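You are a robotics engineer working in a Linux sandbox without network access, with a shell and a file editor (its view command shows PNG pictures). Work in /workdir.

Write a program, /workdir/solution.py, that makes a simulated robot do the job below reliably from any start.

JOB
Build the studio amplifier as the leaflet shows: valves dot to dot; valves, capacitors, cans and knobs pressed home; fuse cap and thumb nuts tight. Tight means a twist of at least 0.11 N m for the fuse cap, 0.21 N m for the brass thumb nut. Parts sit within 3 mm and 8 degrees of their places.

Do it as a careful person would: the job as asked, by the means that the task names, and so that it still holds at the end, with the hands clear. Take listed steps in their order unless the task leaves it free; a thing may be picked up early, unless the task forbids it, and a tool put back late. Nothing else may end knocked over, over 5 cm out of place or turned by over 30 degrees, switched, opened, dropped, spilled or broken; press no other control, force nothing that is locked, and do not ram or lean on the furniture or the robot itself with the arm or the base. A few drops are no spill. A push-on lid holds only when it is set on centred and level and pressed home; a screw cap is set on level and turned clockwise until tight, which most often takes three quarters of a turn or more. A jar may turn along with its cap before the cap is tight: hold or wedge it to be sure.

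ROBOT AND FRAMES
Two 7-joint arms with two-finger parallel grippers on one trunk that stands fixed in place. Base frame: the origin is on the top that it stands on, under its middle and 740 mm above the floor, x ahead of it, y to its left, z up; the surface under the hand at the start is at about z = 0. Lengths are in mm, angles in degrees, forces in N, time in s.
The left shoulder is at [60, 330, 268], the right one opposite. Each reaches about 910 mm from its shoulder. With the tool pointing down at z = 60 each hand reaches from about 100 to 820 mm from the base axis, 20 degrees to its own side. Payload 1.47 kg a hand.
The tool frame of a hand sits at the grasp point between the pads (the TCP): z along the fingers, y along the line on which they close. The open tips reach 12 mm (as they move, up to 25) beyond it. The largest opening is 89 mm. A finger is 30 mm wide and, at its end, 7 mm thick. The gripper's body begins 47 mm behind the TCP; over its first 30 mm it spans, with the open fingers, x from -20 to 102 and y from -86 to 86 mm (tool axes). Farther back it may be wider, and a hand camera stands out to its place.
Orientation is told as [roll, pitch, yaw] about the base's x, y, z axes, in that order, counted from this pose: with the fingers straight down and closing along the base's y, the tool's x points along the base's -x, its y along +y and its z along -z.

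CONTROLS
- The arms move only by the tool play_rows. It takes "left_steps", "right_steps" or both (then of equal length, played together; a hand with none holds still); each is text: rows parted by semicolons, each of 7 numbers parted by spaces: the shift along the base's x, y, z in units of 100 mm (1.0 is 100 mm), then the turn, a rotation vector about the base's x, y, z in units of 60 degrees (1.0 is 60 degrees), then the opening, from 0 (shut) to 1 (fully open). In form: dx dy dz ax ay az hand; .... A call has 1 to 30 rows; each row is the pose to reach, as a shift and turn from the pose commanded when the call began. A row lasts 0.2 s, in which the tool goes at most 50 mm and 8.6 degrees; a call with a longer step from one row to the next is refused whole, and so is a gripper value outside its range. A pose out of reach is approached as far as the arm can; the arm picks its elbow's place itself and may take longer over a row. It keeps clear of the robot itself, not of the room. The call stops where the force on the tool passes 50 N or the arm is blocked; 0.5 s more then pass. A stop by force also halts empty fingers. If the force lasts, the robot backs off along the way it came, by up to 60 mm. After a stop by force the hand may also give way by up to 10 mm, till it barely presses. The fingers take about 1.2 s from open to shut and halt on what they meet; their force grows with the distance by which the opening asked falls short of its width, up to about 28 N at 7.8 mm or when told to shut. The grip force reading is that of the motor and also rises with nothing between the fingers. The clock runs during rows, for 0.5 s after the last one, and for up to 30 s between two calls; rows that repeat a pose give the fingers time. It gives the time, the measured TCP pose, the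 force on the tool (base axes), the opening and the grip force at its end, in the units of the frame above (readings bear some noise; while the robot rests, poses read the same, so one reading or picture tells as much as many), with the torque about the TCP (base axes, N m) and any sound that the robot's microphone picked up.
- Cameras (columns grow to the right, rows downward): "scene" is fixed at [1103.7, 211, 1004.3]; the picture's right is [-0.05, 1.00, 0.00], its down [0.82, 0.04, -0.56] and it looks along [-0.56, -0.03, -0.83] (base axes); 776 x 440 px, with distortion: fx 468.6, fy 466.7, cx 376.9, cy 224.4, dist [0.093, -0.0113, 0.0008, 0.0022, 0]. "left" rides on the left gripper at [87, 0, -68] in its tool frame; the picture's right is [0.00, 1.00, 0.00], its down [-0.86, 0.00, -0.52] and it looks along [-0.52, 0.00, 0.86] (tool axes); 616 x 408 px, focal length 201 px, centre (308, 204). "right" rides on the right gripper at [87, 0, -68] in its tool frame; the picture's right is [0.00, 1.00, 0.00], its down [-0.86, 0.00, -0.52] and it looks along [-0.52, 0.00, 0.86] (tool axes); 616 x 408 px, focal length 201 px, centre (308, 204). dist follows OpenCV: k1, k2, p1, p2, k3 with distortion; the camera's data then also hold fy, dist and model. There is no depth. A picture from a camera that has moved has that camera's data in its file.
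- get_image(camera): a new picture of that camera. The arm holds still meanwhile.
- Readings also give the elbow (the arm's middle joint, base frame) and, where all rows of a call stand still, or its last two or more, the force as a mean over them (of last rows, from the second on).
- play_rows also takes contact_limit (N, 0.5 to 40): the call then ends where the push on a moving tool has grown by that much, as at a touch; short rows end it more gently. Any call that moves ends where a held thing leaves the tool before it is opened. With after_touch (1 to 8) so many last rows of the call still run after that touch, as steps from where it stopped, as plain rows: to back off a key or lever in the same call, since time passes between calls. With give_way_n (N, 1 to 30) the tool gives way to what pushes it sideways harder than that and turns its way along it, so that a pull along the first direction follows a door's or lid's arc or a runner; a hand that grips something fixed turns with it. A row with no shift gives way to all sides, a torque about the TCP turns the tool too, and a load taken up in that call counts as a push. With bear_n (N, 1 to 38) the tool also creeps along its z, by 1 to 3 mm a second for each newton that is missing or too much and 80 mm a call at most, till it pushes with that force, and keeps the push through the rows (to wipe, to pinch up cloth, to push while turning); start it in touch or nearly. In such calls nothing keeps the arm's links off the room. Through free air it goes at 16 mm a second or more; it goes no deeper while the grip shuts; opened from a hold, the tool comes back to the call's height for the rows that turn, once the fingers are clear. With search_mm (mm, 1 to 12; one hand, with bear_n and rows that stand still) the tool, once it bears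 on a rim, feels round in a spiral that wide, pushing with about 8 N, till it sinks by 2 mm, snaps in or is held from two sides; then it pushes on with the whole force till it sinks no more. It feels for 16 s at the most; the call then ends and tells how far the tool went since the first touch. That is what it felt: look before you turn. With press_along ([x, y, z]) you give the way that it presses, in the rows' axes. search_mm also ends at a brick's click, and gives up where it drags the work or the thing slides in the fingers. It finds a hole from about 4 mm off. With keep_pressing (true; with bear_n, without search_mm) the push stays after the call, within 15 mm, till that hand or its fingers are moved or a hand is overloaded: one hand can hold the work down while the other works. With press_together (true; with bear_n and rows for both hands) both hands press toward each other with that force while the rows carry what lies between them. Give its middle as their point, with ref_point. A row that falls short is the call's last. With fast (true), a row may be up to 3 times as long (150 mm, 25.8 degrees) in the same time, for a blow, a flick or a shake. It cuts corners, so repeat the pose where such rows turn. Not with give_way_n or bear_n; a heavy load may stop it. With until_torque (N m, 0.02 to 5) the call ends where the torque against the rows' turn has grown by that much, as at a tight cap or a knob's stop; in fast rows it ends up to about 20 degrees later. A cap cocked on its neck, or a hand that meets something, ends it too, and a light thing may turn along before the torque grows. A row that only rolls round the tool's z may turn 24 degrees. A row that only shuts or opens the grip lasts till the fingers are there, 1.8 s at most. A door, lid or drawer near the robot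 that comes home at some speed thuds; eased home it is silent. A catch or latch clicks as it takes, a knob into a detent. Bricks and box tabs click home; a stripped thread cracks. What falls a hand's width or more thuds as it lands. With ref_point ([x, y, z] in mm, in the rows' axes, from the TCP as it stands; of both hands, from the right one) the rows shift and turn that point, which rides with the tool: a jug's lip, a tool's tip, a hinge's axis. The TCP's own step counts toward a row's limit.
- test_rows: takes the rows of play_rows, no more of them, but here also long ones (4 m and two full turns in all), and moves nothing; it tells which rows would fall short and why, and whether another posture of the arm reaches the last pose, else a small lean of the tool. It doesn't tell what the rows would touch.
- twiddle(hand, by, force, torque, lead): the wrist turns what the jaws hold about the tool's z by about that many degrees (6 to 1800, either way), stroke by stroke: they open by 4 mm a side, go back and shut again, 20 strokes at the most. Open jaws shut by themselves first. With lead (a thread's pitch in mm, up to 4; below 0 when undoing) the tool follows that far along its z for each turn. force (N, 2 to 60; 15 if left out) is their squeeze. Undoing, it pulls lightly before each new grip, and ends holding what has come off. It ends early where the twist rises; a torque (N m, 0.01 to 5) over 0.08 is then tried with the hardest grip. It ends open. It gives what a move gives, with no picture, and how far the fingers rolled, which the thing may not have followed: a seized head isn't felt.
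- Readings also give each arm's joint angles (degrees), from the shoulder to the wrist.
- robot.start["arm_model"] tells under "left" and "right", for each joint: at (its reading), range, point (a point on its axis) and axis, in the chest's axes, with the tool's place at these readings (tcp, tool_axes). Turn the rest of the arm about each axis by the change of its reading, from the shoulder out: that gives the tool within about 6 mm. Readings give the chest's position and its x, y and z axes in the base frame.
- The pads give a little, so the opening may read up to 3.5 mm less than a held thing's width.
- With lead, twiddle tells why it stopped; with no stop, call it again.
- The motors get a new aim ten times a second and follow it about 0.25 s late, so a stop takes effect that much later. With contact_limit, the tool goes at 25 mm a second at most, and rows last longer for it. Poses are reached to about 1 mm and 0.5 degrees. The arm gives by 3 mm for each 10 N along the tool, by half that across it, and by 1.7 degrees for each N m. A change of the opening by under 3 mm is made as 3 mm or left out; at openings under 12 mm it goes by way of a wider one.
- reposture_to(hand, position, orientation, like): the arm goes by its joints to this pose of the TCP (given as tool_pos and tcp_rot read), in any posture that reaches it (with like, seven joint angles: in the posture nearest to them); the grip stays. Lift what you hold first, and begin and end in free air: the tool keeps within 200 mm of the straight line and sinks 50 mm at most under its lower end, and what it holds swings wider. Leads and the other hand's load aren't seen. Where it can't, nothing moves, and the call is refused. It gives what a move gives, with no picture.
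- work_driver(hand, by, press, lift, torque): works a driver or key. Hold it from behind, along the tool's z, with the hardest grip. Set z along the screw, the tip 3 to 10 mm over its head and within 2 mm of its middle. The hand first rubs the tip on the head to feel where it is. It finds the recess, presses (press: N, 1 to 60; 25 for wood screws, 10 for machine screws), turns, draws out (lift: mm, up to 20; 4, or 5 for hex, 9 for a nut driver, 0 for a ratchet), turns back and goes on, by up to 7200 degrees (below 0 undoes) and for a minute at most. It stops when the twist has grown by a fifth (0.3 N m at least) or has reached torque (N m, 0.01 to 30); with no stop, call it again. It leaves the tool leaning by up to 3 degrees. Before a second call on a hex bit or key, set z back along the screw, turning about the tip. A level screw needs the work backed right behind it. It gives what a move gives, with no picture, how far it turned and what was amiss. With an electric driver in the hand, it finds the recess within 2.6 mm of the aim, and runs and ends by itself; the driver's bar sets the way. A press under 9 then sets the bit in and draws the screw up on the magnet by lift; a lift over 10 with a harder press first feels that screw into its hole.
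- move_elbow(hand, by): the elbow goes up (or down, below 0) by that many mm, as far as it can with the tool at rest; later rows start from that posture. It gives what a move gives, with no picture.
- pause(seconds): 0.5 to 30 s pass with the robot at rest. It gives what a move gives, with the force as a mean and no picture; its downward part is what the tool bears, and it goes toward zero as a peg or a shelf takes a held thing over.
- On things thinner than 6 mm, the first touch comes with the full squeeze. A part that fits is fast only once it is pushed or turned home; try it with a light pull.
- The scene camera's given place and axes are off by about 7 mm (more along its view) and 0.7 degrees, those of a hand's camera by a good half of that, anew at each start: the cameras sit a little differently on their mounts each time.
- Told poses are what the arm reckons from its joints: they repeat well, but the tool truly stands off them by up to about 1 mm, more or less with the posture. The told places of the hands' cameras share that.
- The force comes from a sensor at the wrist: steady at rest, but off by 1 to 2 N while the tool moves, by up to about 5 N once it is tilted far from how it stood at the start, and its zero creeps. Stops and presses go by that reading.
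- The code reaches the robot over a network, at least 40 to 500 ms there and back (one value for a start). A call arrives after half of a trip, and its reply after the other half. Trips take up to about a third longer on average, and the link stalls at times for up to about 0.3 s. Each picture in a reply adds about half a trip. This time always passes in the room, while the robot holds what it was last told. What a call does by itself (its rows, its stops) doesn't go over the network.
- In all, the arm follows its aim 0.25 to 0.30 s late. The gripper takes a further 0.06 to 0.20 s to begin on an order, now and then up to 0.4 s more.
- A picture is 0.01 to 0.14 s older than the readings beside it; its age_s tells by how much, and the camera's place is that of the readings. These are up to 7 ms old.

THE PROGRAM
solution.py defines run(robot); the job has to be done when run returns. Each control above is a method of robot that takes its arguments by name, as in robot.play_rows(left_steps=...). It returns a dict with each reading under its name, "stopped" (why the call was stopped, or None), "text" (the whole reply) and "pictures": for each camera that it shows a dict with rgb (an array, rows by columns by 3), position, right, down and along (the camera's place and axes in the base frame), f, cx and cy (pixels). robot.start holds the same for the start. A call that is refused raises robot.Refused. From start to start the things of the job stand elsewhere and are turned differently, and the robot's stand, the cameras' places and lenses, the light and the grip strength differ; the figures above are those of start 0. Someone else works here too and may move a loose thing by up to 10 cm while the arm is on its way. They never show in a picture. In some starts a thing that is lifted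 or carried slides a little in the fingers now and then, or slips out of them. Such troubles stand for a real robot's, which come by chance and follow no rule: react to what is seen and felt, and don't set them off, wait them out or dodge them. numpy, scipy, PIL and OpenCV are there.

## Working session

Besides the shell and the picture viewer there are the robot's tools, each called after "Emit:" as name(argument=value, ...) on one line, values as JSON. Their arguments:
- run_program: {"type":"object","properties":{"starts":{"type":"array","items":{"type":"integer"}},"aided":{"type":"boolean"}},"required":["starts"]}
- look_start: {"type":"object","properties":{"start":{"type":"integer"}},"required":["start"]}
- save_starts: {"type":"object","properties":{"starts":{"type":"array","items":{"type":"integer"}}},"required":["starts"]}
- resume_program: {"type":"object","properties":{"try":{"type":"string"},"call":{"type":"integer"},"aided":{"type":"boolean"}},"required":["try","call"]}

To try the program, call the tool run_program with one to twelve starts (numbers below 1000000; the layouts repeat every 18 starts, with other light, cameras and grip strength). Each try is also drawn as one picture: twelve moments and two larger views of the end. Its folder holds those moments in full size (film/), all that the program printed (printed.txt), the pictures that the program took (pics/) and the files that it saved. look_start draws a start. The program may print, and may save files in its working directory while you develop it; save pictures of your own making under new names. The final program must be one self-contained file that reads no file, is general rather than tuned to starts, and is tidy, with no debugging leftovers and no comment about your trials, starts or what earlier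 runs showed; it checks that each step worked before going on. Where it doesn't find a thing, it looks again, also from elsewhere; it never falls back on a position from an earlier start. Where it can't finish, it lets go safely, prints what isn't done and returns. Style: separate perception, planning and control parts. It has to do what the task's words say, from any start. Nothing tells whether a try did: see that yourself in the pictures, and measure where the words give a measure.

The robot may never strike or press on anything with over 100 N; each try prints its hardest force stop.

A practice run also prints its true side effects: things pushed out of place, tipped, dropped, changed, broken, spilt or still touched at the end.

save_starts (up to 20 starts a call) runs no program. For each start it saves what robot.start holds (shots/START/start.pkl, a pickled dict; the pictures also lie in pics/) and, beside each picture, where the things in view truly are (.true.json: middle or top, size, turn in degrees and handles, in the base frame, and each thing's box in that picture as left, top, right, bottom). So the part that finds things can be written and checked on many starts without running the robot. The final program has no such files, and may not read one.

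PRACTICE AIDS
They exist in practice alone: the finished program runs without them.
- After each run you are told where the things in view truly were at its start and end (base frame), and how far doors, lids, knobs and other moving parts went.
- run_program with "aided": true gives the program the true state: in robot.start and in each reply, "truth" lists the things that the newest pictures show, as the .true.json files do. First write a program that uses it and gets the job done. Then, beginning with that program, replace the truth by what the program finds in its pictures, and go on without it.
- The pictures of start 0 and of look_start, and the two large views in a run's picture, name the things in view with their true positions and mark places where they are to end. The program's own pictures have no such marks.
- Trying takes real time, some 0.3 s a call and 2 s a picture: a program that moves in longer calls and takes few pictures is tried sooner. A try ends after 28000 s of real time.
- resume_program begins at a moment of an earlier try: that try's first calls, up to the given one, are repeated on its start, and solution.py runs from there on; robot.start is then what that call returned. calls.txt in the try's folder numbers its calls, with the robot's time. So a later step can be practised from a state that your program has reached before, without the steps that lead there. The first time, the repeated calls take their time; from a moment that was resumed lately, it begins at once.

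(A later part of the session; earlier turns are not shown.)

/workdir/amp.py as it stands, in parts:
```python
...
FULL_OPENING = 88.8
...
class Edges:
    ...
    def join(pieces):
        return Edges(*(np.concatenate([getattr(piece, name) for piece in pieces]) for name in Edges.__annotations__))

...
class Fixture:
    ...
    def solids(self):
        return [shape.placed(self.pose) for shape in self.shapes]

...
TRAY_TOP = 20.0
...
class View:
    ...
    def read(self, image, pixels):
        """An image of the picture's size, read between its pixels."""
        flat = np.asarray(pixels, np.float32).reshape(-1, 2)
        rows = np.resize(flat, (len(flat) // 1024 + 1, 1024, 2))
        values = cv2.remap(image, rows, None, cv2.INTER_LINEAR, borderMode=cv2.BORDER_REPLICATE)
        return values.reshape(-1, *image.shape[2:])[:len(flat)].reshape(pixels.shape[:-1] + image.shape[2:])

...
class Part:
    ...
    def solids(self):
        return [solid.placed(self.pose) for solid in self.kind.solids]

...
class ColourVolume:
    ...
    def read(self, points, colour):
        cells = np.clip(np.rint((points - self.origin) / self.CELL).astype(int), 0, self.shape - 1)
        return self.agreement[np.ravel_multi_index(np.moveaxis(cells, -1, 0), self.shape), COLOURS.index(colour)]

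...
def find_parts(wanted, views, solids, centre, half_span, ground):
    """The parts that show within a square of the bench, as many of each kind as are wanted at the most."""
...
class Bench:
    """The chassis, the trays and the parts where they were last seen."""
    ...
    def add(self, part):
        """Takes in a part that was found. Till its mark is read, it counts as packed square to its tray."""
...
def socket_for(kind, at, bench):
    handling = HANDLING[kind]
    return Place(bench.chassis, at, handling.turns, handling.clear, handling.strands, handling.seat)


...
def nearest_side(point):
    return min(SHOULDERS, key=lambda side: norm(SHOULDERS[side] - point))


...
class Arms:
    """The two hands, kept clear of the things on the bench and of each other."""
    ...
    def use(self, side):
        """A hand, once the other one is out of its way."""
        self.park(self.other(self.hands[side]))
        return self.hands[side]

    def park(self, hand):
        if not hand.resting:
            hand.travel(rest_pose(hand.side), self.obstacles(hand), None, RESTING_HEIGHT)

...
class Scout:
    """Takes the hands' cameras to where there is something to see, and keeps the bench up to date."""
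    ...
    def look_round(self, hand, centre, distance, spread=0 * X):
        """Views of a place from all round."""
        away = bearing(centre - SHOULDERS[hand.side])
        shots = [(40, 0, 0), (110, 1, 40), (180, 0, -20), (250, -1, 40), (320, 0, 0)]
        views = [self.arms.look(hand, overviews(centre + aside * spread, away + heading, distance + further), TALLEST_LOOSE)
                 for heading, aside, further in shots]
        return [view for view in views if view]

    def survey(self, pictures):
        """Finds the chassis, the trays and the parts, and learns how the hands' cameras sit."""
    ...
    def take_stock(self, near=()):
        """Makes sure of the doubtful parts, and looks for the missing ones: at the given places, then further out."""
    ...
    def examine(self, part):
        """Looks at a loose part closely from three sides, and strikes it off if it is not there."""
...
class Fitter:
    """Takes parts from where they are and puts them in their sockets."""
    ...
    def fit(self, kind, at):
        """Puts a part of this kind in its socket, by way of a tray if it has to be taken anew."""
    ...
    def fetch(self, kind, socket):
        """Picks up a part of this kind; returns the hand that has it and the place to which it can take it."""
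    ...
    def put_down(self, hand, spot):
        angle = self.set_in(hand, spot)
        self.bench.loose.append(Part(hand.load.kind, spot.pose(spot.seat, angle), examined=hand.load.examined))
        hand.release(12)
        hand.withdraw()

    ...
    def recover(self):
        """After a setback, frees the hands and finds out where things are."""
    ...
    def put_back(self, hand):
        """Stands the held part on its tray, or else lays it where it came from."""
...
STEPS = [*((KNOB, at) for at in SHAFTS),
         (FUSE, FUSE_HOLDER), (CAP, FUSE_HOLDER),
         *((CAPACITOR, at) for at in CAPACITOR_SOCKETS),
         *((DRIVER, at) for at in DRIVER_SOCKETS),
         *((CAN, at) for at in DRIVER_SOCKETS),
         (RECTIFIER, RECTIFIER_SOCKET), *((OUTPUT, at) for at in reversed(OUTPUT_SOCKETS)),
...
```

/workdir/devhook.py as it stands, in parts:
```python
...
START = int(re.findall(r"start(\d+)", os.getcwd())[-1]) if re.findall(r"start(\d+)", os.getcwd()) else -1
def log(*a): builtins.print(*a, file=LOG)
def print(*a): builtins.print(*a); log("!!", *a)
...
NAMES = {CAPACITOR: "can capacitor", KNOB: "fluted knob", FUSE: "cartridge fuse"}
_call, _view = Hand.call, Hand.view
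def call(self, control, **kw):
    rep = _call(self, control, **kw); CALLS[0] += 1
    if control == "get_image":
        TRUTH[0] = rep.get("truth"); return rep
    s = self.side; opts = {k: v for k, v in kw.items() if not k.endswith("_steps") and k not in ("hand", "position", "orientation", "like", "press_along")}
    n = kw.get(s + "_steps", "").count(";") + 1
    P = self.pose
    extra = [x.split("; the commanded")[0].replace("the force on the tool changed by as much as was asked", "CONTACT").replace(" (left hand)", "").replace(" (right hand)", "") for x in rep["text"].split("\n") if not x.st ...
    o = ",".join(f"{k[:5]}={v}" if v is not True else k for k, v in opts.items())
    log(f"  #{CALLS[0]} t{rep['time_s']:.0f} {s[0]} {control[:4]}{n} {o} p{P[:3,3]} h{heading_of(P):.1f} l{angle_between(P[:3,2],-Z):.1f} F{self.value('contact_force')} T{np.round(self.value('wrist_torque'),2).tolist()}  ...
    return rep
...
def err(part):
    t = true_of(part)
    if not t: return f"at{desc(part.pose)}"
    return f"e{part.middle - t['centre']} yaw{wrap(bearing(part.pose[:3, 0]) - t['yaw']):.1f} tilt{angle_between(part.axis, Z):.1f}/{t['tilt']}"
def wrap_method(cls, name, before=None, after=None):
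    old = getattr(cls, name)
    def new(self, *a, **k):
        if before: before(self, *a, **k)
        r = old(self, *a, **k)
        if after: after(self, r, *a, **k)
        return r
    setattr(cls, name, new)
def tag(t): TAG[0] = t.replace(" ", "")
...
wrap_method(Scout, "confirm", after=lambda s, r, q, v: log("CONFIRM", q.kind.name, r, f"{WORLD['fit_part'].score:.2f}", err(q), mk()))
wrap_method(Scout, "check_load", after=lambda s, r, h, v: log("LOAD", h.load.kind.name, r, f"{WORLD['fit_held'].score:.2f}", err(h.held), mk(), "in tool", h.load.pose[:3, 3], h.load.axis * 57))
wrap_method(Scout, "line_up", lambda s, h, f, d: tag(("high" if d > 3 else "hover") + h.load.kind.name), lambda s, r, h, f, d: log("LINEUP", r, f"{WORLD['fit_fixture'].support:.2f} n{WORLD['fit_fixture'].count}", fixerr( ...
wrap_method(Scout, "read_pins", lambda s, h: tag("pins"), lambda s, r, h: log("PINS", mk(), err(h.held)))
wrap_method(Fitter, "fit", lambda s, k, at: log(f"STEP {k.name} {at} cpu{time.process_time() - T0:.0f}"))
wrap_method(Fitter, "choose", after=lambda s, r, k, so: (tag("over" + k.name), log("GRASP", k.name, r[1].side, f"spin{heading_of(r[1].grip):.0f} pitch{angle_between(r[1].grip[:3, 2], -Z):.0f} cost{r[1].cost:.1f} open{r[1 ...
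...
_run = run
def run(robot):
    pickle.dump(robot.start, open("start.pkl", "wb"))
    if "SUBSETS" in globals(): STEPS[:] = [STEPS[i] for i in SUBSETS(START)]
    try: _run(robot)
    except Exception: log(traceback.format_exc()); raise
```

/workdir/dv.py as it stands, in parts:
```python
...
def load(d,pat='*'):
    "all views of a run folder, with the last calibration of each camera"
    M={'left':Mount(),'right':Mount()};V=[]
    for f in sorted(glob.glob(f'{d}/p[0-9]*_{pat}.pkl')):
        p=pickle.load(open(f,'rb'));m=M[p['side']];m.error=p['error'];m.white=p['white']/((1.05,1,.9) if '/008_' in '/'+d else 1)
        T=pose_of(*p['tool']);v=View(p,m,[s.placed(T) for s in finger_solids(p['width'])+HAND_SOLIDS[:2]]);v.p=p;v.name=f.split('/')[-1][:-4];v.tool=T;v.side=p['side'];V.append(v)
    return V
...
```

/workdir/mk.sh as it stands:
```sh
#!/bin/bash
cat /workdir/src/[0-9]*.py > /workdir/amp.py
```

```bash
cd /workdir; cat src/75_scout.py src/80_fitter.py src/90_job.py
```

```text
# ======================================================================================================================
# Control: looking
# ======================================================================================================================

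TALLEST_LOOSE = 140.0


class Scout:
    """Takes the hands' cameras to where there is something to see, and keeps the bench up to date."""

    def __init__(self, arms, bench):
        self.arms, self.bench = arms, bench

    def look_round(self, hand, centre, distance, spread=0 * X):
        """Views of a place from all round."""
        away = bearing(centre - SHOULDERS[hand.side])
        shots = [(40, 0, 0), (110, 1, 40), (180, 0, -20), (250, -1, 40), (320, 0, 0)]
        views = [self.arms.look(hand, overviews(centre + aside * spread, away + heading, distance + further), TALLEST_LOOSE)
                 for heading, aside, further in shots]
        return [view for view in views if view]

    def survey(self, pictures):
        """Finds the chassis, the trays and the parts, and learns how the hands' cameras sit."""
        bench, scene = self.bench, View(pictures["scene"], Mount())
        guess = spot_chassis([scene, *(hand.view(pictures[side]) for side, hand in self.arms.hands.items())])
        sides = ["right", "left"]
        for side in sides * 2:
            hand = self.arms.use(side)
            views = self.locate_chassis(hand, guess, calibrate=True)
            guess = bench.chassis.pose
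            hand.mount.white, scene.mount.white = white_of(bench.chassis, views), white_of(bench.chassis, [scene])
            for model, poses in spot_trays([*views, scene], bench.solids()).items():
                if model not in bench.trays and nearest_side(poses[0][:3, 3]) == side:
                    self.survey_tray(hand, model, poses, views)
            if len(bench.trays) == len(STOCK) and side == sides[-1]:
                return
        raise Setback("the trays are not to be seen")

    def locate_chassis(self, hand, guess, calibrate=False):
        """Finds the chassis near a guess, or else anywhere ahead; returns the views that show it."""
        for ahead in ((450, 0), (450, 250), (450, -250), (650, 0)):
            pose = pose_of((*ahead, 0)) if guess is None else guess
            views = self.look_round(hand, place(pose, PLATE * Z), 300, 50 * pose[:3, 0])
            if guess is not None and len(views) > 2:
                error = hand.mount.error
                fit = fit_fixture(CHASSIS.at(guess), views, [], 10, calibrate)
                if fit.support > 0.45:
                    self.bench.chassis = self.bench.chassis or CHASSIS.at(fit.pose)
                    self.bench.chassis.pose = fit.pose
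                    return views
                hand.mount.error = error
            guess = spot_chassis(views)
        raise Setback("the chassis is not to be seen")

    def survey_tray(self, hand, model, guesses, views):
        bench = self.bench
        views = views + self.look_round(hand, place(guesses[0], TRAY_TOP * Z), 330)
        bench.trays[model] = fit_tray(model, guesses, views, bench.solids())

        def beside_chassis(points):
            level = bench.ground(points)
            return np.where(level < PLATE, level, -100)

        for part in find_parts(STOCK[model], views, bench.solids(), bench.trays[model].pose[:3, 3], 300, beside_chassis):
            bench.add(part)

    def take_stock(self, near=()):
        """Makes sure of the doubtful parts, and looks for the missing ones: at the given places, then further out."""
        bench = self.bench
        for part in [part for part in bench.loose if not part.examined and (part.score < 0.22 or not part.upright)]:
            self.examine(part)
        middles = [bench.tray_of(kind).pose[:3, 3] for kind in bench.missing[:1]] + [bench.chassis.pose[:3, 3]]
        for centre in [*near, *middles, *(middle + 220 * out for middle in middles for out in spokes([0, 90, 180, 270]))]:
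            if not bench.missing:
                return
            centre = centre * (1, 1, 0)
            views = self.look_round(self.arms.use(nearest_side(centre)), centre + TRAY_TOP * Z, 300)
            for part in find_parts(3 * bench.missing, views, bench.solids(), centre, 220, bench.ground) if views else []:
                if part.kind in bench.missing:
                    bench.add(part)
                    self.examine(part)

    def examine(self, part):
        """Looks at a loose part closely from three sides, and strikes it off if it is not there."""
        kind, solids = part.kind, self.bench.solids(without=part)
        point = place(part.pose, (30 if kind.marked_on("side") and part.upright else kind.height / 2) * Z)
        views = []
        for side in sorted(SHOULDERS, key=lambda side: side != nearest_side(self.bench.tray_of(kind).pose[:3, 3])):
            if len(views) < 2 and 200 < norm((SHOULDERS[side] - point)[:2]) < 950:
                hand, away = self.arms.use(side), bearing(point - SHOULDERS[side])
                shots = (self.arms.look(hand, close_ups(point, away + heading, solids), TALLEST_LOOSE) for heading in (-115, 0, 115))
                views += [view for view in shots if view]
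        seen = fit_part(part, views, solids, 3) if views else part
        if seen.score < kind.shows:
            self.bench.loose.remove(part)
            return False
        part.pose, part.score, part.examined = seen.pose, seen.score, True
        if views and part.upright and kind.marked_on("side", "top"):
            part.pose = spun(part.pose, read_mark(part, views, solids) or 0)
        return True

    def confirm(self, part, view):
        """Brings a loose part up to date from a view; False if the view does not show it there."""
        kind, solids = part.kind, self.bench.solids(without=part)
        seen = fit_part(part, [view], solids, 2.5 if part.upright else 1)
        if seen.score < kind.shows * (0.6 if part.examined else 1):
            return False
        if part.upright and kind.marked_on("side", "top"):
            angle = read_mark(seen, [view], solids, 40 if kind.marked_on("side") else 180)
            if angle is None and not part.examined:
                return False
            seen.pose = spun(seen.pose, angle or 0)
        part.pose = seen.pose
        return True

    def check_load(self, hand, view):
        """Brings the held part up to date from a view of its own hand."""
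        kind, solids = hand.load.kind, self.bench.solids()
        pads = place(hand.pose, (fingertip(hand.opening) - 8) * Z)
        seen, slid = fit_held(Part(kind, hand.pose @ hand.taken), hand.pose, pads, view, solids)
        if seen.score < 0.6 * kind.shows:
            return False
        if slid:
            hand.taken = inverse(hand.pose) @ seen.pose
        angle = read_mark(seen, [view], solids, 25) if kind.marked_on("side", "top") else None
        if angle is not None:
            seen.pose = spun(seen.pose, angle if abs(angle) > 4 or kind is KNOB else angle / 2)
        hand.load.pose = inverse(hand.pose) @ seen.pose
        return True

    def read_pointer(self, hand, knob):
        """By how much a knob between a hand's open fingers is turned from the pose given for it."""
        view, solids = hand.view(), self.bench.solids()
        return read_mark(fit_part(knob, [view], solids, 2), [view], solids, 60) or 0

    def line_up(self, hand, fixture, doubt):
        """Sees the held part and the fixture below it in one picture; False if the fixture is not where it was."""
        view = hand.view()
        self.check_load(hand, view)
        fit = fit_fixture(fixture, [view], self.bench.solids() + hand.held.solids, doubt)
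        if fit.support > 0.35:
            fixture.pose = fit.pose
        return fit.support > 0.35

    def read_pins(self, hand):
        """Shows the foot of the held part to the other hand's camera, to learn how its pins stand."""
        arms, other = self.arms, self.arms.other(hand)
        pose = first_free(hand.linkage, showing_poses(hand.side), hand.opening, arms.obstacles(hand), load=hand.cargo)
        if pose is None:
            raise Setback("there is no room to show the pins")
        arms.go(hand, pose)
        view = arms.look(other, facing_poses(hand.held))
        arms.park(other)
        angle = read_mark(hand.held, [view], [], 90) if view else None
        if angle is not None:
            hand.load.pose, hand.taken = spun(hand.load.pose, angle), spun(hand.taken, angle)


# ======================================================================================================================
# Control: handling the parts
# ======================================================================================================================

PRESSING_FORCES = (8, 13, 18, 23, 28, 33, 37)


class Fitter:
    """Takes parts from where they are and puts them in their sockets."""

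    def __init__(self, arms, scout, bench):
        self.arms, self.scout, self.bench = arms, scout, bench
        self.source = None       # the part that was last picked up, as it lay before

    def fit(self, kind, at):
        """Puts a part of this kind in its socket, by way of a tray if it has to be taken anew."""
        socket, handling = socket_for(kind, at, self.bench), HANDLING[kind]
        for _ in range(5):
            hand, spot = self.fetch(kind, socket)
            if spot is socket:
                break
            self.put_down(hand, spot)
        else:
            raise Setback(f"the {kind.name} cannot be taken so that it fits")
        if kind.marked_on("foot"):
            self.scout.read_pins(hand)
        if handling.snaps:
            self.press_in(hand, socket)
        else:
            self.set_in(hand, socket)
            if handling.torque:
                self.screw_down(hand, socket)
            hand.release()
        self.bench.fitted.append(Part(kind, pose_of((*at, handling.home))))
        with suppress(Setback):
            hand.withdraw()

    def fetch(self, kind, socket):
        """Picks up a part of this kind; returns the hand that has it and the place to which it can take it."""
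        for _ in range(6):
            part, grasp = self.choose(kind, socket)
            hand, planned = self.arms.use(grasp.side), part.pose
            try:
                self.arms.go(hand, backed(planned @ grasp.grip, STANDOFF), grasp.opening)
                if not self.scout.confirm(part, hand.view()):
                    if not self.scout.examine(part):
                        self.scout.take_stock([part.middle])
                elif pose_gap(planned @ grasp.grip, part.pose @ grasp.grip) < 6:
                    self.pick(hand, part, grasp)
                    return hand, grasp.place
            except Setback:
                part.failed += (grasp,)
                raise
        raise Setback(f"the {kind.name} is never where it was seen")

    def choose(self, kind, socket):
        """The part of this kind to take, and the grasp for it: one that is in the way, else one that is easy to take."""
        bench = self.bench
        home = nearest_side(bench.tray_of(kind).pose[:3, 3])
        linkages = {side: self.arms.hands[side].linkage for side in sorted(SHOULDERS, key=lambda side: side != home)}
        parts = [part for part in bench.loose if part.kind is kind]
        for part in sorted(parts, key=lambda part: (bench.ground(part.middle[None])[0] < PLATE, not part.upright)):
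            if not part.examined and kind.marked_on("side") and not self.scout.examine(part):
                self.scout.take_stock([part.middle])
                raise Setback(f"the {kind.name} was not where it had been seen")
            grasp = plan_move(part, socket, bench, linkages)
            if grasp:
                return part, grasp
        raise Setback(f"no {kind.name} can be got at")

    def pick(self, hand, part, grasp):
        tool = part.pose @ grasp.grip
        hand.line(backed(tool, STANDOFF - 15))
        if abs(hand.opening - grasp.opening) > 3:
            hand.grip(grasp.opening)
        if hand.touch(tool, 6, stride=5) and hand.off(tool) > 2:
            part.examined, part.score = False, 0
            raise Setback(f"the hand met something on its way to the {part.kind.name}")
        hand.settle(tool, 0.8)
        if not hand.take(Part(part.kind, inverse(grasp.grip), examined=part.examined and part.upright)):
            hand.grip(grasp.opening)
            part.examined, part.score = False, 0
            raise Setback(f"the fingers missed the {part.kind.name}")
        self.bench.loose.remove(part)
        self.source = part
        hand.line(shifted(hand.pose, STANDOFF * Z), 15)

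    def aim(self, hand, spot, height, angle):
        """The tool's pose that has the held part's foot at this height over its place."""
        return spot.pose(height, angle) @ inverse(hand.load.pose)

    def bring(self, hand, spot):
        """Carries the held part high over its place and makes sure of that; returns which way round it goes in."""
        low = spot.seat + STANDOFF
        high = max(low, *(shape.pose[2, 3] + shape.half[2] + 15 for shape in spot.fixture.shapes))
        for _ in range(3):
            solids = self.arms.obstacles(hand)
            angle = plan_turn(hand.linkage, hand.pose, hand.load, spot, solids)
            if angle is None:
                raise Setback(f"there is no room to put the {hand.load.kind.name} in as it is held")
            tools = [self.aim(hand, spot, height, angle) for height in np.linspace(low, high, 4)]
            self.arms.go(hand, tools[max(np.flatnonzero(hand.linkage.posture_for(tools)[1]), default=0)])
            planned = self.aim(hand, spot, spot.seat, angle)
            if not self.scout.line_up(hand, spot.fixture, 6) and spot.fixture is self.bench.chassis:
                self.scout.locate_chassis(hand, None)
            elif pose_gap(planned, self.aim(hand, spot, spot.seat, angle)) < 7:
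                break
        if HANDLING[hand.load.kind].torque and spot.fixture is self.bench.chassis:
            back = turning_room(hand.linkage, hand.joints, planned, spot.pose(0)[:3, 3], 1, hand.opening + 9, solids)
            hand.roll(hand.held.pose[:3, 3], back)
            angle += back
        return angle

    def lower(self, hand, spot, angle):
        """Lines the held part up by sight just over its place, and lowers it till it touches."""
        if hand.touch(self.aim(hand, spot, spot.clear + 9, angle), 6, stride=5):
            raise Setback(f"something is in the {hand.load.kind.name}'s way")
        self.scout.line_up(hand, spot.fixture, 2)
        hand.settle(self.aim(hand, spot, spot.clear + 6, angle))
        if spot.clear - spot.strands < 30 or not hand.touch(self.aim(hand, spot, spot.strands + 8, angle), 3, stride=5):
            hand.touch(self.aim(hand, spot, spot.seat - 3, angle), 3)

    def raise_off(self, hand, spot):
        hand.line(shifted(hand.pose, (spot.clear + 9 - hand.foot_height) * Z), 10)

    def set_in(self, hand, spot):
        """Sets the held part in a place that takes it without force."""
        angle = self.bring(hand, spot)
        for _ in range(3):
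            self.lower(hand, spot, angle)
            if not spot.takes(hand.foot_height) and hand.load.kind is GUARD:
                hand.nestle(6)
            if not spot.takes(hand.foot_height):
                hand.search(8, 3)
            if spot.takes(hand.foot_height):
                return angle
            self.raise_off(hand, spot)
        raise Setback(f"the {hand.load.kind.name} finds no way in")

    def put_down(self, hand, spot):
        angle = self.set_in(hand, spot)
        self.bench.loose.append(Part(hand.load.kind, spot.pose(spot.seat, angle), examined=hand.load.examined))
        hand.release(12)
        hand.withdraw()

    def press(self, hand, socket, foot, sure=True):
        """Presses harder and harder on a part, whose foot is this far below the hand, till it snaps home.
        Unless it is sure to be in its socket, it is pressed hard only once it has begun to sink."""
        axes = hand.pose[:3, :3]
        for force in PRESSING_FORCES:
            hand.push(force, axes)
            height = hand.pose[2, 3] - foot
            if hand.snapped or height < socket.seat - 4 or force > 15 and not sure and height > socket.strands - 4:
                break
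        hand.push(2, axes)

    def press_in(self, hand, socket):
        """Presses the held part home, turned a little either way if its key finds no way in."""
        kind, angle = hand.load.kind, self.bring(hand, socket)
        for extra in (0, 4, -4, 8, -8):
            self.lower(hand, socket, angle + extra)
            foot = hand.pose[2, 3] - hand.foot_height
            if not hand.snapped:
                self.press(hand, socket, foot, sure=False)
            if not hand.snapped and not socket.takes(hand.foot_height) and hand.search(10, 4) and not hand.snapped:
                self.press(hand, socket, foot)
            if not hand.snapped:
                self.scout.check_load(hand, hand.view())
            if hand.snapped or socket.takes(hand.foot_height):
                break
            self.raise_off(hand, socket)
        else:
            raise Setback(f"the {kind.name} finds no way in")
        standing = Part(kind, socket.pose(max(hand.foot_height, socket.seat), angle), examined=True)
        hand.release()
        if not hand.snapped:
            self.bench.loose.append(standing)
            self.press_on(hand, kind, socket)
            self.bench.loose.remove(standing)
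        elif kind is KNOB:
            self.true_up(hand, Part(kind, socket.pose(socket.seat)))

    def press_on(self, hand, kind, socket):
        """Presses with the shut fingers on a part that stands in its socket."""
        def tips_at(height):
            return pose_of(socket.pose(height + kind.height)[:3, 3] - fingertip(0) * hand.pose[:3, 2], hand.pose[:3, :3])

        hand.withdraw(60)
        hand.line(tips_at(socket.strands + 15))
        hand.grip(0)
        hand.touch(tips_at(socket.seat - 3), 3)
        foot = tips_at(socket.seat)[2, 3] - socket.seat
        self.press(hand, socket, foot)
        if not hand.snapped and abs(hand.pose[2, 3] - foot - socket.seat) > 1.5:
            raise Setback(f"the {kind.name} does not go home")

    def true_up(self, hand, knob):
        """Turns a knob that has been pressed home till its pointer stands right."""
        centre = knob.pose[:3, 3]
        for _ in range(2):
            error = self.scout.read_pointer(hand, knob)
            if abs(error) < 4:
                return
            spin = heading_of(inverse(spun(knob.pose, error)) @ hand.pose)
            hand.roll(centre, 22.5 - spin % 45)
            hand.grip(0)
            hand.roll(centre, -error, 2, until_torque=0.25)
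            hand.release()

    def screw_down(self, hand, socket):
        """Turns the held part clockwise, stroke by stroke, till it has been felt to be tight twice running."""
        kind, solids = hand.load.kind, self.arms.obstacles(hand)
        handling, centre = HANDLING[kind], (socket.pose(0)[:3, 3] + hand.held.pose[:3, 3]) / 2 * (1, 1, 0)
        turned = stops = 0
        for _ in range(40):
            room, before = turning_room(hand.linkage, hand.joints, hand.pose, centre, -1, kind.width + 9, solids), hand.pose
            stopped = hand.roll(centre, -room, 8 if stops else 20, bear_n=4, until_torque=handling.torque)
            turned += (heading_of(before) - heading_of(hand.pose) + 30) % 360 - 30
            cocked = stopped and turned < handling.thread / 2
            if cocked:
                hand.roll(centre, 60)
                turned -= 60
            stops = stops + 1 if stopped and not cocked else 0
            if stops == 2:
                return
            if turned > 1.3 * handling.thread + 400:
                break
            height = np.interp(turned, (0, handling.thread), (handling.seat, handling.home))
            centre = self.shift_grip(hand, centre + height * Z, 60 if stops else 300, solids) * (1, 1, 0)
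        if hand.touch(shifted(hand.pose, 12 * Z), 9):
            hand.release()
            raise Impasse(f"the {kind.name} does not come tight")
        self.source.examined = hand.load.examined = False
        raise Setback(f"the {kind.name} does not take the thread")

    def shift_grip(self, hand, foot, most, solids):
        """Lets go of a part that stands on its thread, turns back and takes it again; returns where it was felt."""
        kind = hand.load.kind
        hand.release()
        tool = pose_of(foot) @ grip_on(kind, heading_of(hand.pose))
        hand.line(shifted(tool, 3 * Z))
        back = min(most, turning_room(hand.linkage, hand.joints, tool, foot, 1, kind.width + 9, solids))
        hand.roll(foot, back, 23)
        hand.settle(swung(tool, turn(Z, back), foot), 0.7)
        before = hand.pose
        if not hand.take(Part(kind, inverse(grip_on(kind, 0)))):
            hand.grip(kind.width + 9)
            raise Setback(f"the {kind.name} is gone from its thread")
        closing = before[:3, 1]
        return foot + closing * (closing @ (hand.pose[:3, 3] - foot)) * 0.7

    def recover(self):
        """After a setback, frees the hands and finds out where things are."""
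        for hand in self.arms.hands.values():
            if hand.load and not hand.holds(hand.load.kind):
                lost, hand.load = hand.held.middle, None
                hand.withdraw(max(TRAVEL_HEIGHT - hand.pose[2, 3], 10))
                self.scout.take_stock([lost, self.source.middle])
            elif hand.load:
                self.put_back(hand)
            elif hand.pose[2, 3] < TRAVEL_HEIGHT - 40:
                hand.withdraw()
        self.scout.take_stock()

    def put_back(self, hand):
        """Stands the held part on its tray, or else lays it where it came from."""
        bench, part = self.bench, self.source
        hand.line(shifted(hand.pose, max(200 - hand.foot_height, 0) * Z), 15)
        self.scout.check_load(hand, hand.view())
        for spot in standing_places(hand.held, bench, SHOULDERS[hand.side]):
            if plan_turn(hand.linkage, hand.pose, hand.load, spot, self.arms.obstacles(hand)) is not None:
                return self.put_down(hand, spot)
        tool = part.pose @ inverse(hand.load.pose)
        self.arms.go(hand, shifted(tool, STANDOFF * Z))
        hand.touch(shifted(tool, -2 * Z), 3, stride=4)
        bench.loose.append(Part(part.kind, hand.held.pose, score=0))
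        hand.release(12)
        hand.withdraw()


# ======================================================================================================================
# The job
# ======================================================================================================================

STEPS = [*((KNOB, at) for at in SHAFTS),
         (FUSE, FUSE_HOLDER), (CAP, FUSE_HOLDER),
         *((CAPACITOR, at) for at in CAPACITOR_SOCKETS),
         *((DRIVER, at) for at in DRIVER_SOCKETS),
         *((CAN, at) for at in DRIVER_SOCKETS),
         (RECTIFIER, RECTIFIER_SOCKET), *((OUTPUT, at) for at in reversed(OUTPUT_SOCKETS)),
         (GUARD, (0, 0)),
         *((NUT, at) for at in POSTS)]
ATTEMPTS = 5


def persist(step, recover):
    """Does a step, recovering from setbacks and trying again; tells whether it was done."""
    for attempt in range(ATTEMPTS):
        try:
            if attempt:
                recover()
            step()
            return True
        except Setback as setback:
            print(f"Setback: {setback}.")
            if isinstance(setback, Impasse):
                break
    return False


def run(robot):
    bench = Bench()
    arms = Arms(robot, bench)
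    scout = Scout(arms, bench)
    fitter = Fitter(arms, scout, bench)
    undone = list(STEPS)
    if persist(lambda: scout.survey(robot.start["pictures"]), lambda: None) and persist(scout.take_stock, lambda: None):
        while undone and persist(lambda: fitter.fit(*undone[0]), fitter.recover):
            undone.pop(0)
    for hand in arms.hands.values():
        if hand.load:
            persist(fitter.recover, lambda: None)
        persist(lambda: arms.park(hand), hand.withdraw)
    print("Not done: " + ", ".join(kind.name for kind, _ in undone) + "." if undone else "The amplifier is built.")
```

```bash
cd /workdir; python - <<'E'
s=open('devhook.py').read()
s=s.replace("{WORLD['fit_held'].score:.2f}\"","{WORLD['fit_held'][0].score:.2f} slid{int(WORLD['fit_held'][1])}\"")
s=s.replace('''def call(self, control, **kw):
    rep = _call(self, control, **kw); CALLS[0] += 1
''','''class TimeUp(Exception): pass
CAP_S = [1700]; BEFORE = [None]
def call(self, control, **kw):
    if self.reading.get("time_s", 0) > CAP_S[0]: raise TimeUp()
    if BEFORE[0]: kw = BEFORE[0](self, control, kw)
    try: rep = _call(self, control, **kw)
    except Setback as e: log("  REFUSED", control, e); raise
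    CALLS[0] += 1
''')
s=s.replace('''wrap_method(Fitter, "fit", lambda''','''wrap_method(Scout, "read_pointer", lambda s, h, k: tag("pointer"), lambda s, r, h, k: log("POINTER", f"{r:.1f}", err(k)))
wrap_method(Fitter, "fit", lambda''')
s=s.replace('''    try: _run(robot)
    except Exception''','''    try: (globals().get("EXPERIMENTS", {}).get(START) or _run)(robot)
    except TimeUp: print("time cap")
    except Exception''')
open('devhook.py','w').write(s)
E
cat > exp.py <<'E'


def drops(order):
    def go(robot):
        rng = np.random.default_rng(START); pending = [False]
        def before(hand, control, kw):
            key = hand.side + "_steps"
            if pending[0] and hand.load and kw.get("fast"):
                rows = [r.split() for r in kw[key].split(";")]
                far = [i for i, r in enumerate(rows) if np.hypot(float(r[0]), float(r[1])) > 0.3]
                if len(far) > 3:
                    k = far[int(rng.uniform(0, 0.55) * len(far))]
                    rows = rows[:k + 3]
                    for r in rows[k:]: r[6] = f"{min(1, (hand.opening + 14) / FULL_OPENING):.3f}"
                    rows += [rows[-1]] * 2
                    pending[0] = False; log("DROP", hand.load.kind.name)
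                    return {**kw, key: ";".join(" ".join(r) for r in rows)}
            return kw
        BEFORE[0] = before
        bench = Bench(); arms = Arms(robot, bench); scout = Scout(arms, bench); fitter = Fitter(arms, scout, bench)
        Fitter.screw_down = lambda *a: None
        scout.survey(robot.start["pictures"]); scout.take_stock()
        _stock = Scout.take_stock
        def stock(self, near=()):
            if len(near) < 2: return _stock(self, near)
            centre = near[0] * (1, 1, 0)
            log("STOCK", near, [k.name for k in bench.missing]); tag("lost")
            views = self.look_round(arms.use(nearest_side(centre)), centre + TRAY_TOP * Z, 300)
            for t in TRUTH[0] or []:
                if t["name"] in [NAMES.get(k, k.name) for k in bench.missing]: log("TRUE", t["name"], t["centre"], t["tilt"], t["yaw"])
            for part in find_parts(3 * bench.missing, views, bench.solids(), centre, 220, bench.ground) if views else []:
                log("CAND", part.kind.name, f"{part.score:.2f}", part.middle, part.axis)
                if part.kind in bench.missing:
                    bench.add(part); self.examine(part)
        Scout.take_stock = stock
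        for kind, at in order:
            if kind in bench.missing and not any(p.kind is kind for p in bench.loose): continue
            pending[0] = True
            try: fitter.fit(kind, at)
            except Setback as e:
                print(f"Setback: {e}.")
                try:
                    fitter.recover()
                    hand, spot = fitter.fetch(kind, socket_for(kind, at, bench)) if sum(p.kind is kind for p in bench.loose) else (None, None)
                    if hand:
                        log("REFETCHED", kind.name, "socket" if spot.fixture is bench.chassis else "stage")
                        fitter.put_back(hand) if spot.fixture is bench.chassis else fitter.put_down(hand, spot)
                except Setback as e:
                    print(f"Again: {e}.")
                    with suppress(Setback): fitter.recover()
        for hand in arms.hands.values(): arms.park(hand)
    return go
S_ = STEPS
EXPERIMENTS = {63: drops([S_[0], S_[15], S_[4], S_[9], S_[3], S_[1], S_[16], S_[14], S_[10], S_[2]]),
               64: drops([S_[15], S_[0], S_[7], S_[4], S_[5], S_[12], S_[9], S_[11], S_[16], S_[1]]),
               65: drops([S_[14], S_[3], S_[8], S_[0], S_[15], S_[4], S_[6], S_[10], S_[13], S_[1]])}
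E
export OMP_NUM_THREADS=1 OPENBLAS_NUM_THREADS=1
./mk.sh; cat amp.py devhook.py exp.py > solution.py; python -c "import ast;ast.parse(open('solution.py').read())"; sed -n 1,200p mock.py | head -120
```

```text
"kinematic stand-in for the robot: checks row limits, reach and the program's logic"
from lay import *
import amp
class Fake:
    class Refused(Exception): pass
    def __init__(s,st,L):
        s.start=st;s.L=L;s.t=0;s.n=0;s.pics=0;s.repo=0;s.short=0
        s.q={k:np.array(st[k+'_joint angles']) for k in L};s.T={k:L[k].forward(s.q[k][None])[0][0] for k in L};s.w={k:88.8 for k in L};s.width=0
        s.start={**st,**s.rep()}
    def rep(s,stop=None):
        r=dict(stopped=stop,text='',time_s=s.t)
        for k in s.L:
            r[k+'_tool_pos']=s.T[k][:3,3];r[k+'_tcp_rot']=Rotation.from_matrix(s.T[k][:3,:3]@FINGERS_DOWN).as_euler('xyz',degrees=True);r[k+'_joint angles']=s.q[k];r[k+'_width']=s.w[k]
            r[k+'_contact_force']=r[k+'_wrist_torque']=[0,0,0]
        return r
    def play_rows(s,left_steps=None,right_steps=None,fast=False,**kw):
        k='left' if left_steps else 'right';rows=np.array([r.split() for r in (left_steps or right_steps).split(';')],float);T0=s.T[k];prev=T0;s.n+=1;s.t+=.8
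        assert len(rows)<=30
        for r in rows:
            T=pose_of(T0[:3,3]+100*r[:3],Rotation.from_rotvec(60*r[3:6],degrees=True).as_matrix()@T0[:3,:3]);rv=rotation_vector(T[:3,:3]@prev[:3,:3].T);d=norm(T[:3,3]-prev[:3,3])
            lim=25.8 if fast else 24 if norm(np.cross(rv,T[:3,2]))<1 else 8.6
            assert d<=(150 if fast else 50) and norm(rv)<=lim,(d,rv,fast)
            q,miss=s.L[k].solve(s.q[k][None],T[None],12);s.q[k]=q[0];prev=T;s.t+=.2
            s.T[k]=T if miss[0]<3 else s.L[k].forward(q)[0][0]
        s.short+=miss[0]>=3;s.w[k]=rows[-1,6]*88.8 or s.width
        return s.rep()
    def reposture_to(s,hand,position,orientation,like):
        s.repo+=1;s.t+=3;s.q[hand]=np.array(like);s.T[hand]=pose_of(position,Rotation.from_euler('xyz',orientation,degrees=True).as_matrix()@FINGERS_DOWN);return s.rep()
ROLL=Hand.roll
def test(s):
    b,L,st=layout(s);R=Fake(st,L);arms=Arms(R,b);sc=Scout(arms,b);F=Fitter(arms,sc,b);out=[]
    for K in b.missing: b.loose.append(Part(K,b.tray_of(K).pose@pose_of((-60,100,6))))
    def view(h,p=None): R.pics+=1;R.t+=.4;return 1
    Hand.view=view;amp.fit_part=lambda p,*a:replace(p,score=1);amp.read_mark=lambda *a:0
    sc.confirm=lambda *a:True;sc.check_load=lambda *a:True;sc.line_up=lambda h,*a:h.view() is not None
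    pick=F.pick
    def mypick(h,p,g): R.width=p.kind.width;pick(h,p,g)
    F.pick=mypick
    def touch(h,goal,f,stride=3): h.line(goal,stride);return bool(h.load) and f==3 and stride==3
    Hand.touch=touch
    def push(h,*a): h.snapped=True
    Hand.push=push;turned=[];sc.read_pointer=lambda *a:0
    def myroll(h,c,a,*x,**k):
        ROLL(h,c,a,*x,**k)
        if 'bear_n' in k:
            turned.append(-a)
            if sum(turned)>HANDLING[h.load.kind].thread: return True
    Hand.roll=myroll
    for side in('right','left'):
        h=arms.use(side);n=[len(sc.look_round(h,place(b.chassis.pose,PLATE*Z),300,50*b.chassis.pose[:3,0]))]
        n+=[len(sc.look_round(h,place(t.pose,TRAY_TOP*Z),330)) for t in b.trays.values() if nearest_side(t.pose[:3,3])==side];out.append(str(n))
    sc.take_stock()
    for K,at in STEPS:
        turned.clear();r0=R.repo
        try: F.fit(K,at)
        except Setback as e:
            out.append(f'{K.name}: {e}');break
        if turned: out.append(str(turned[:2]))
        if R.repo>r0: out.append(f'{K.name[:3]}R{R.repo-r0}')
    print(s,f't{R.t:.0f} calls{R.n} pics{R.pics} short{R.short}',*out,flush=True)
for s in map(int,sys.argv[1:]): test(s)
```

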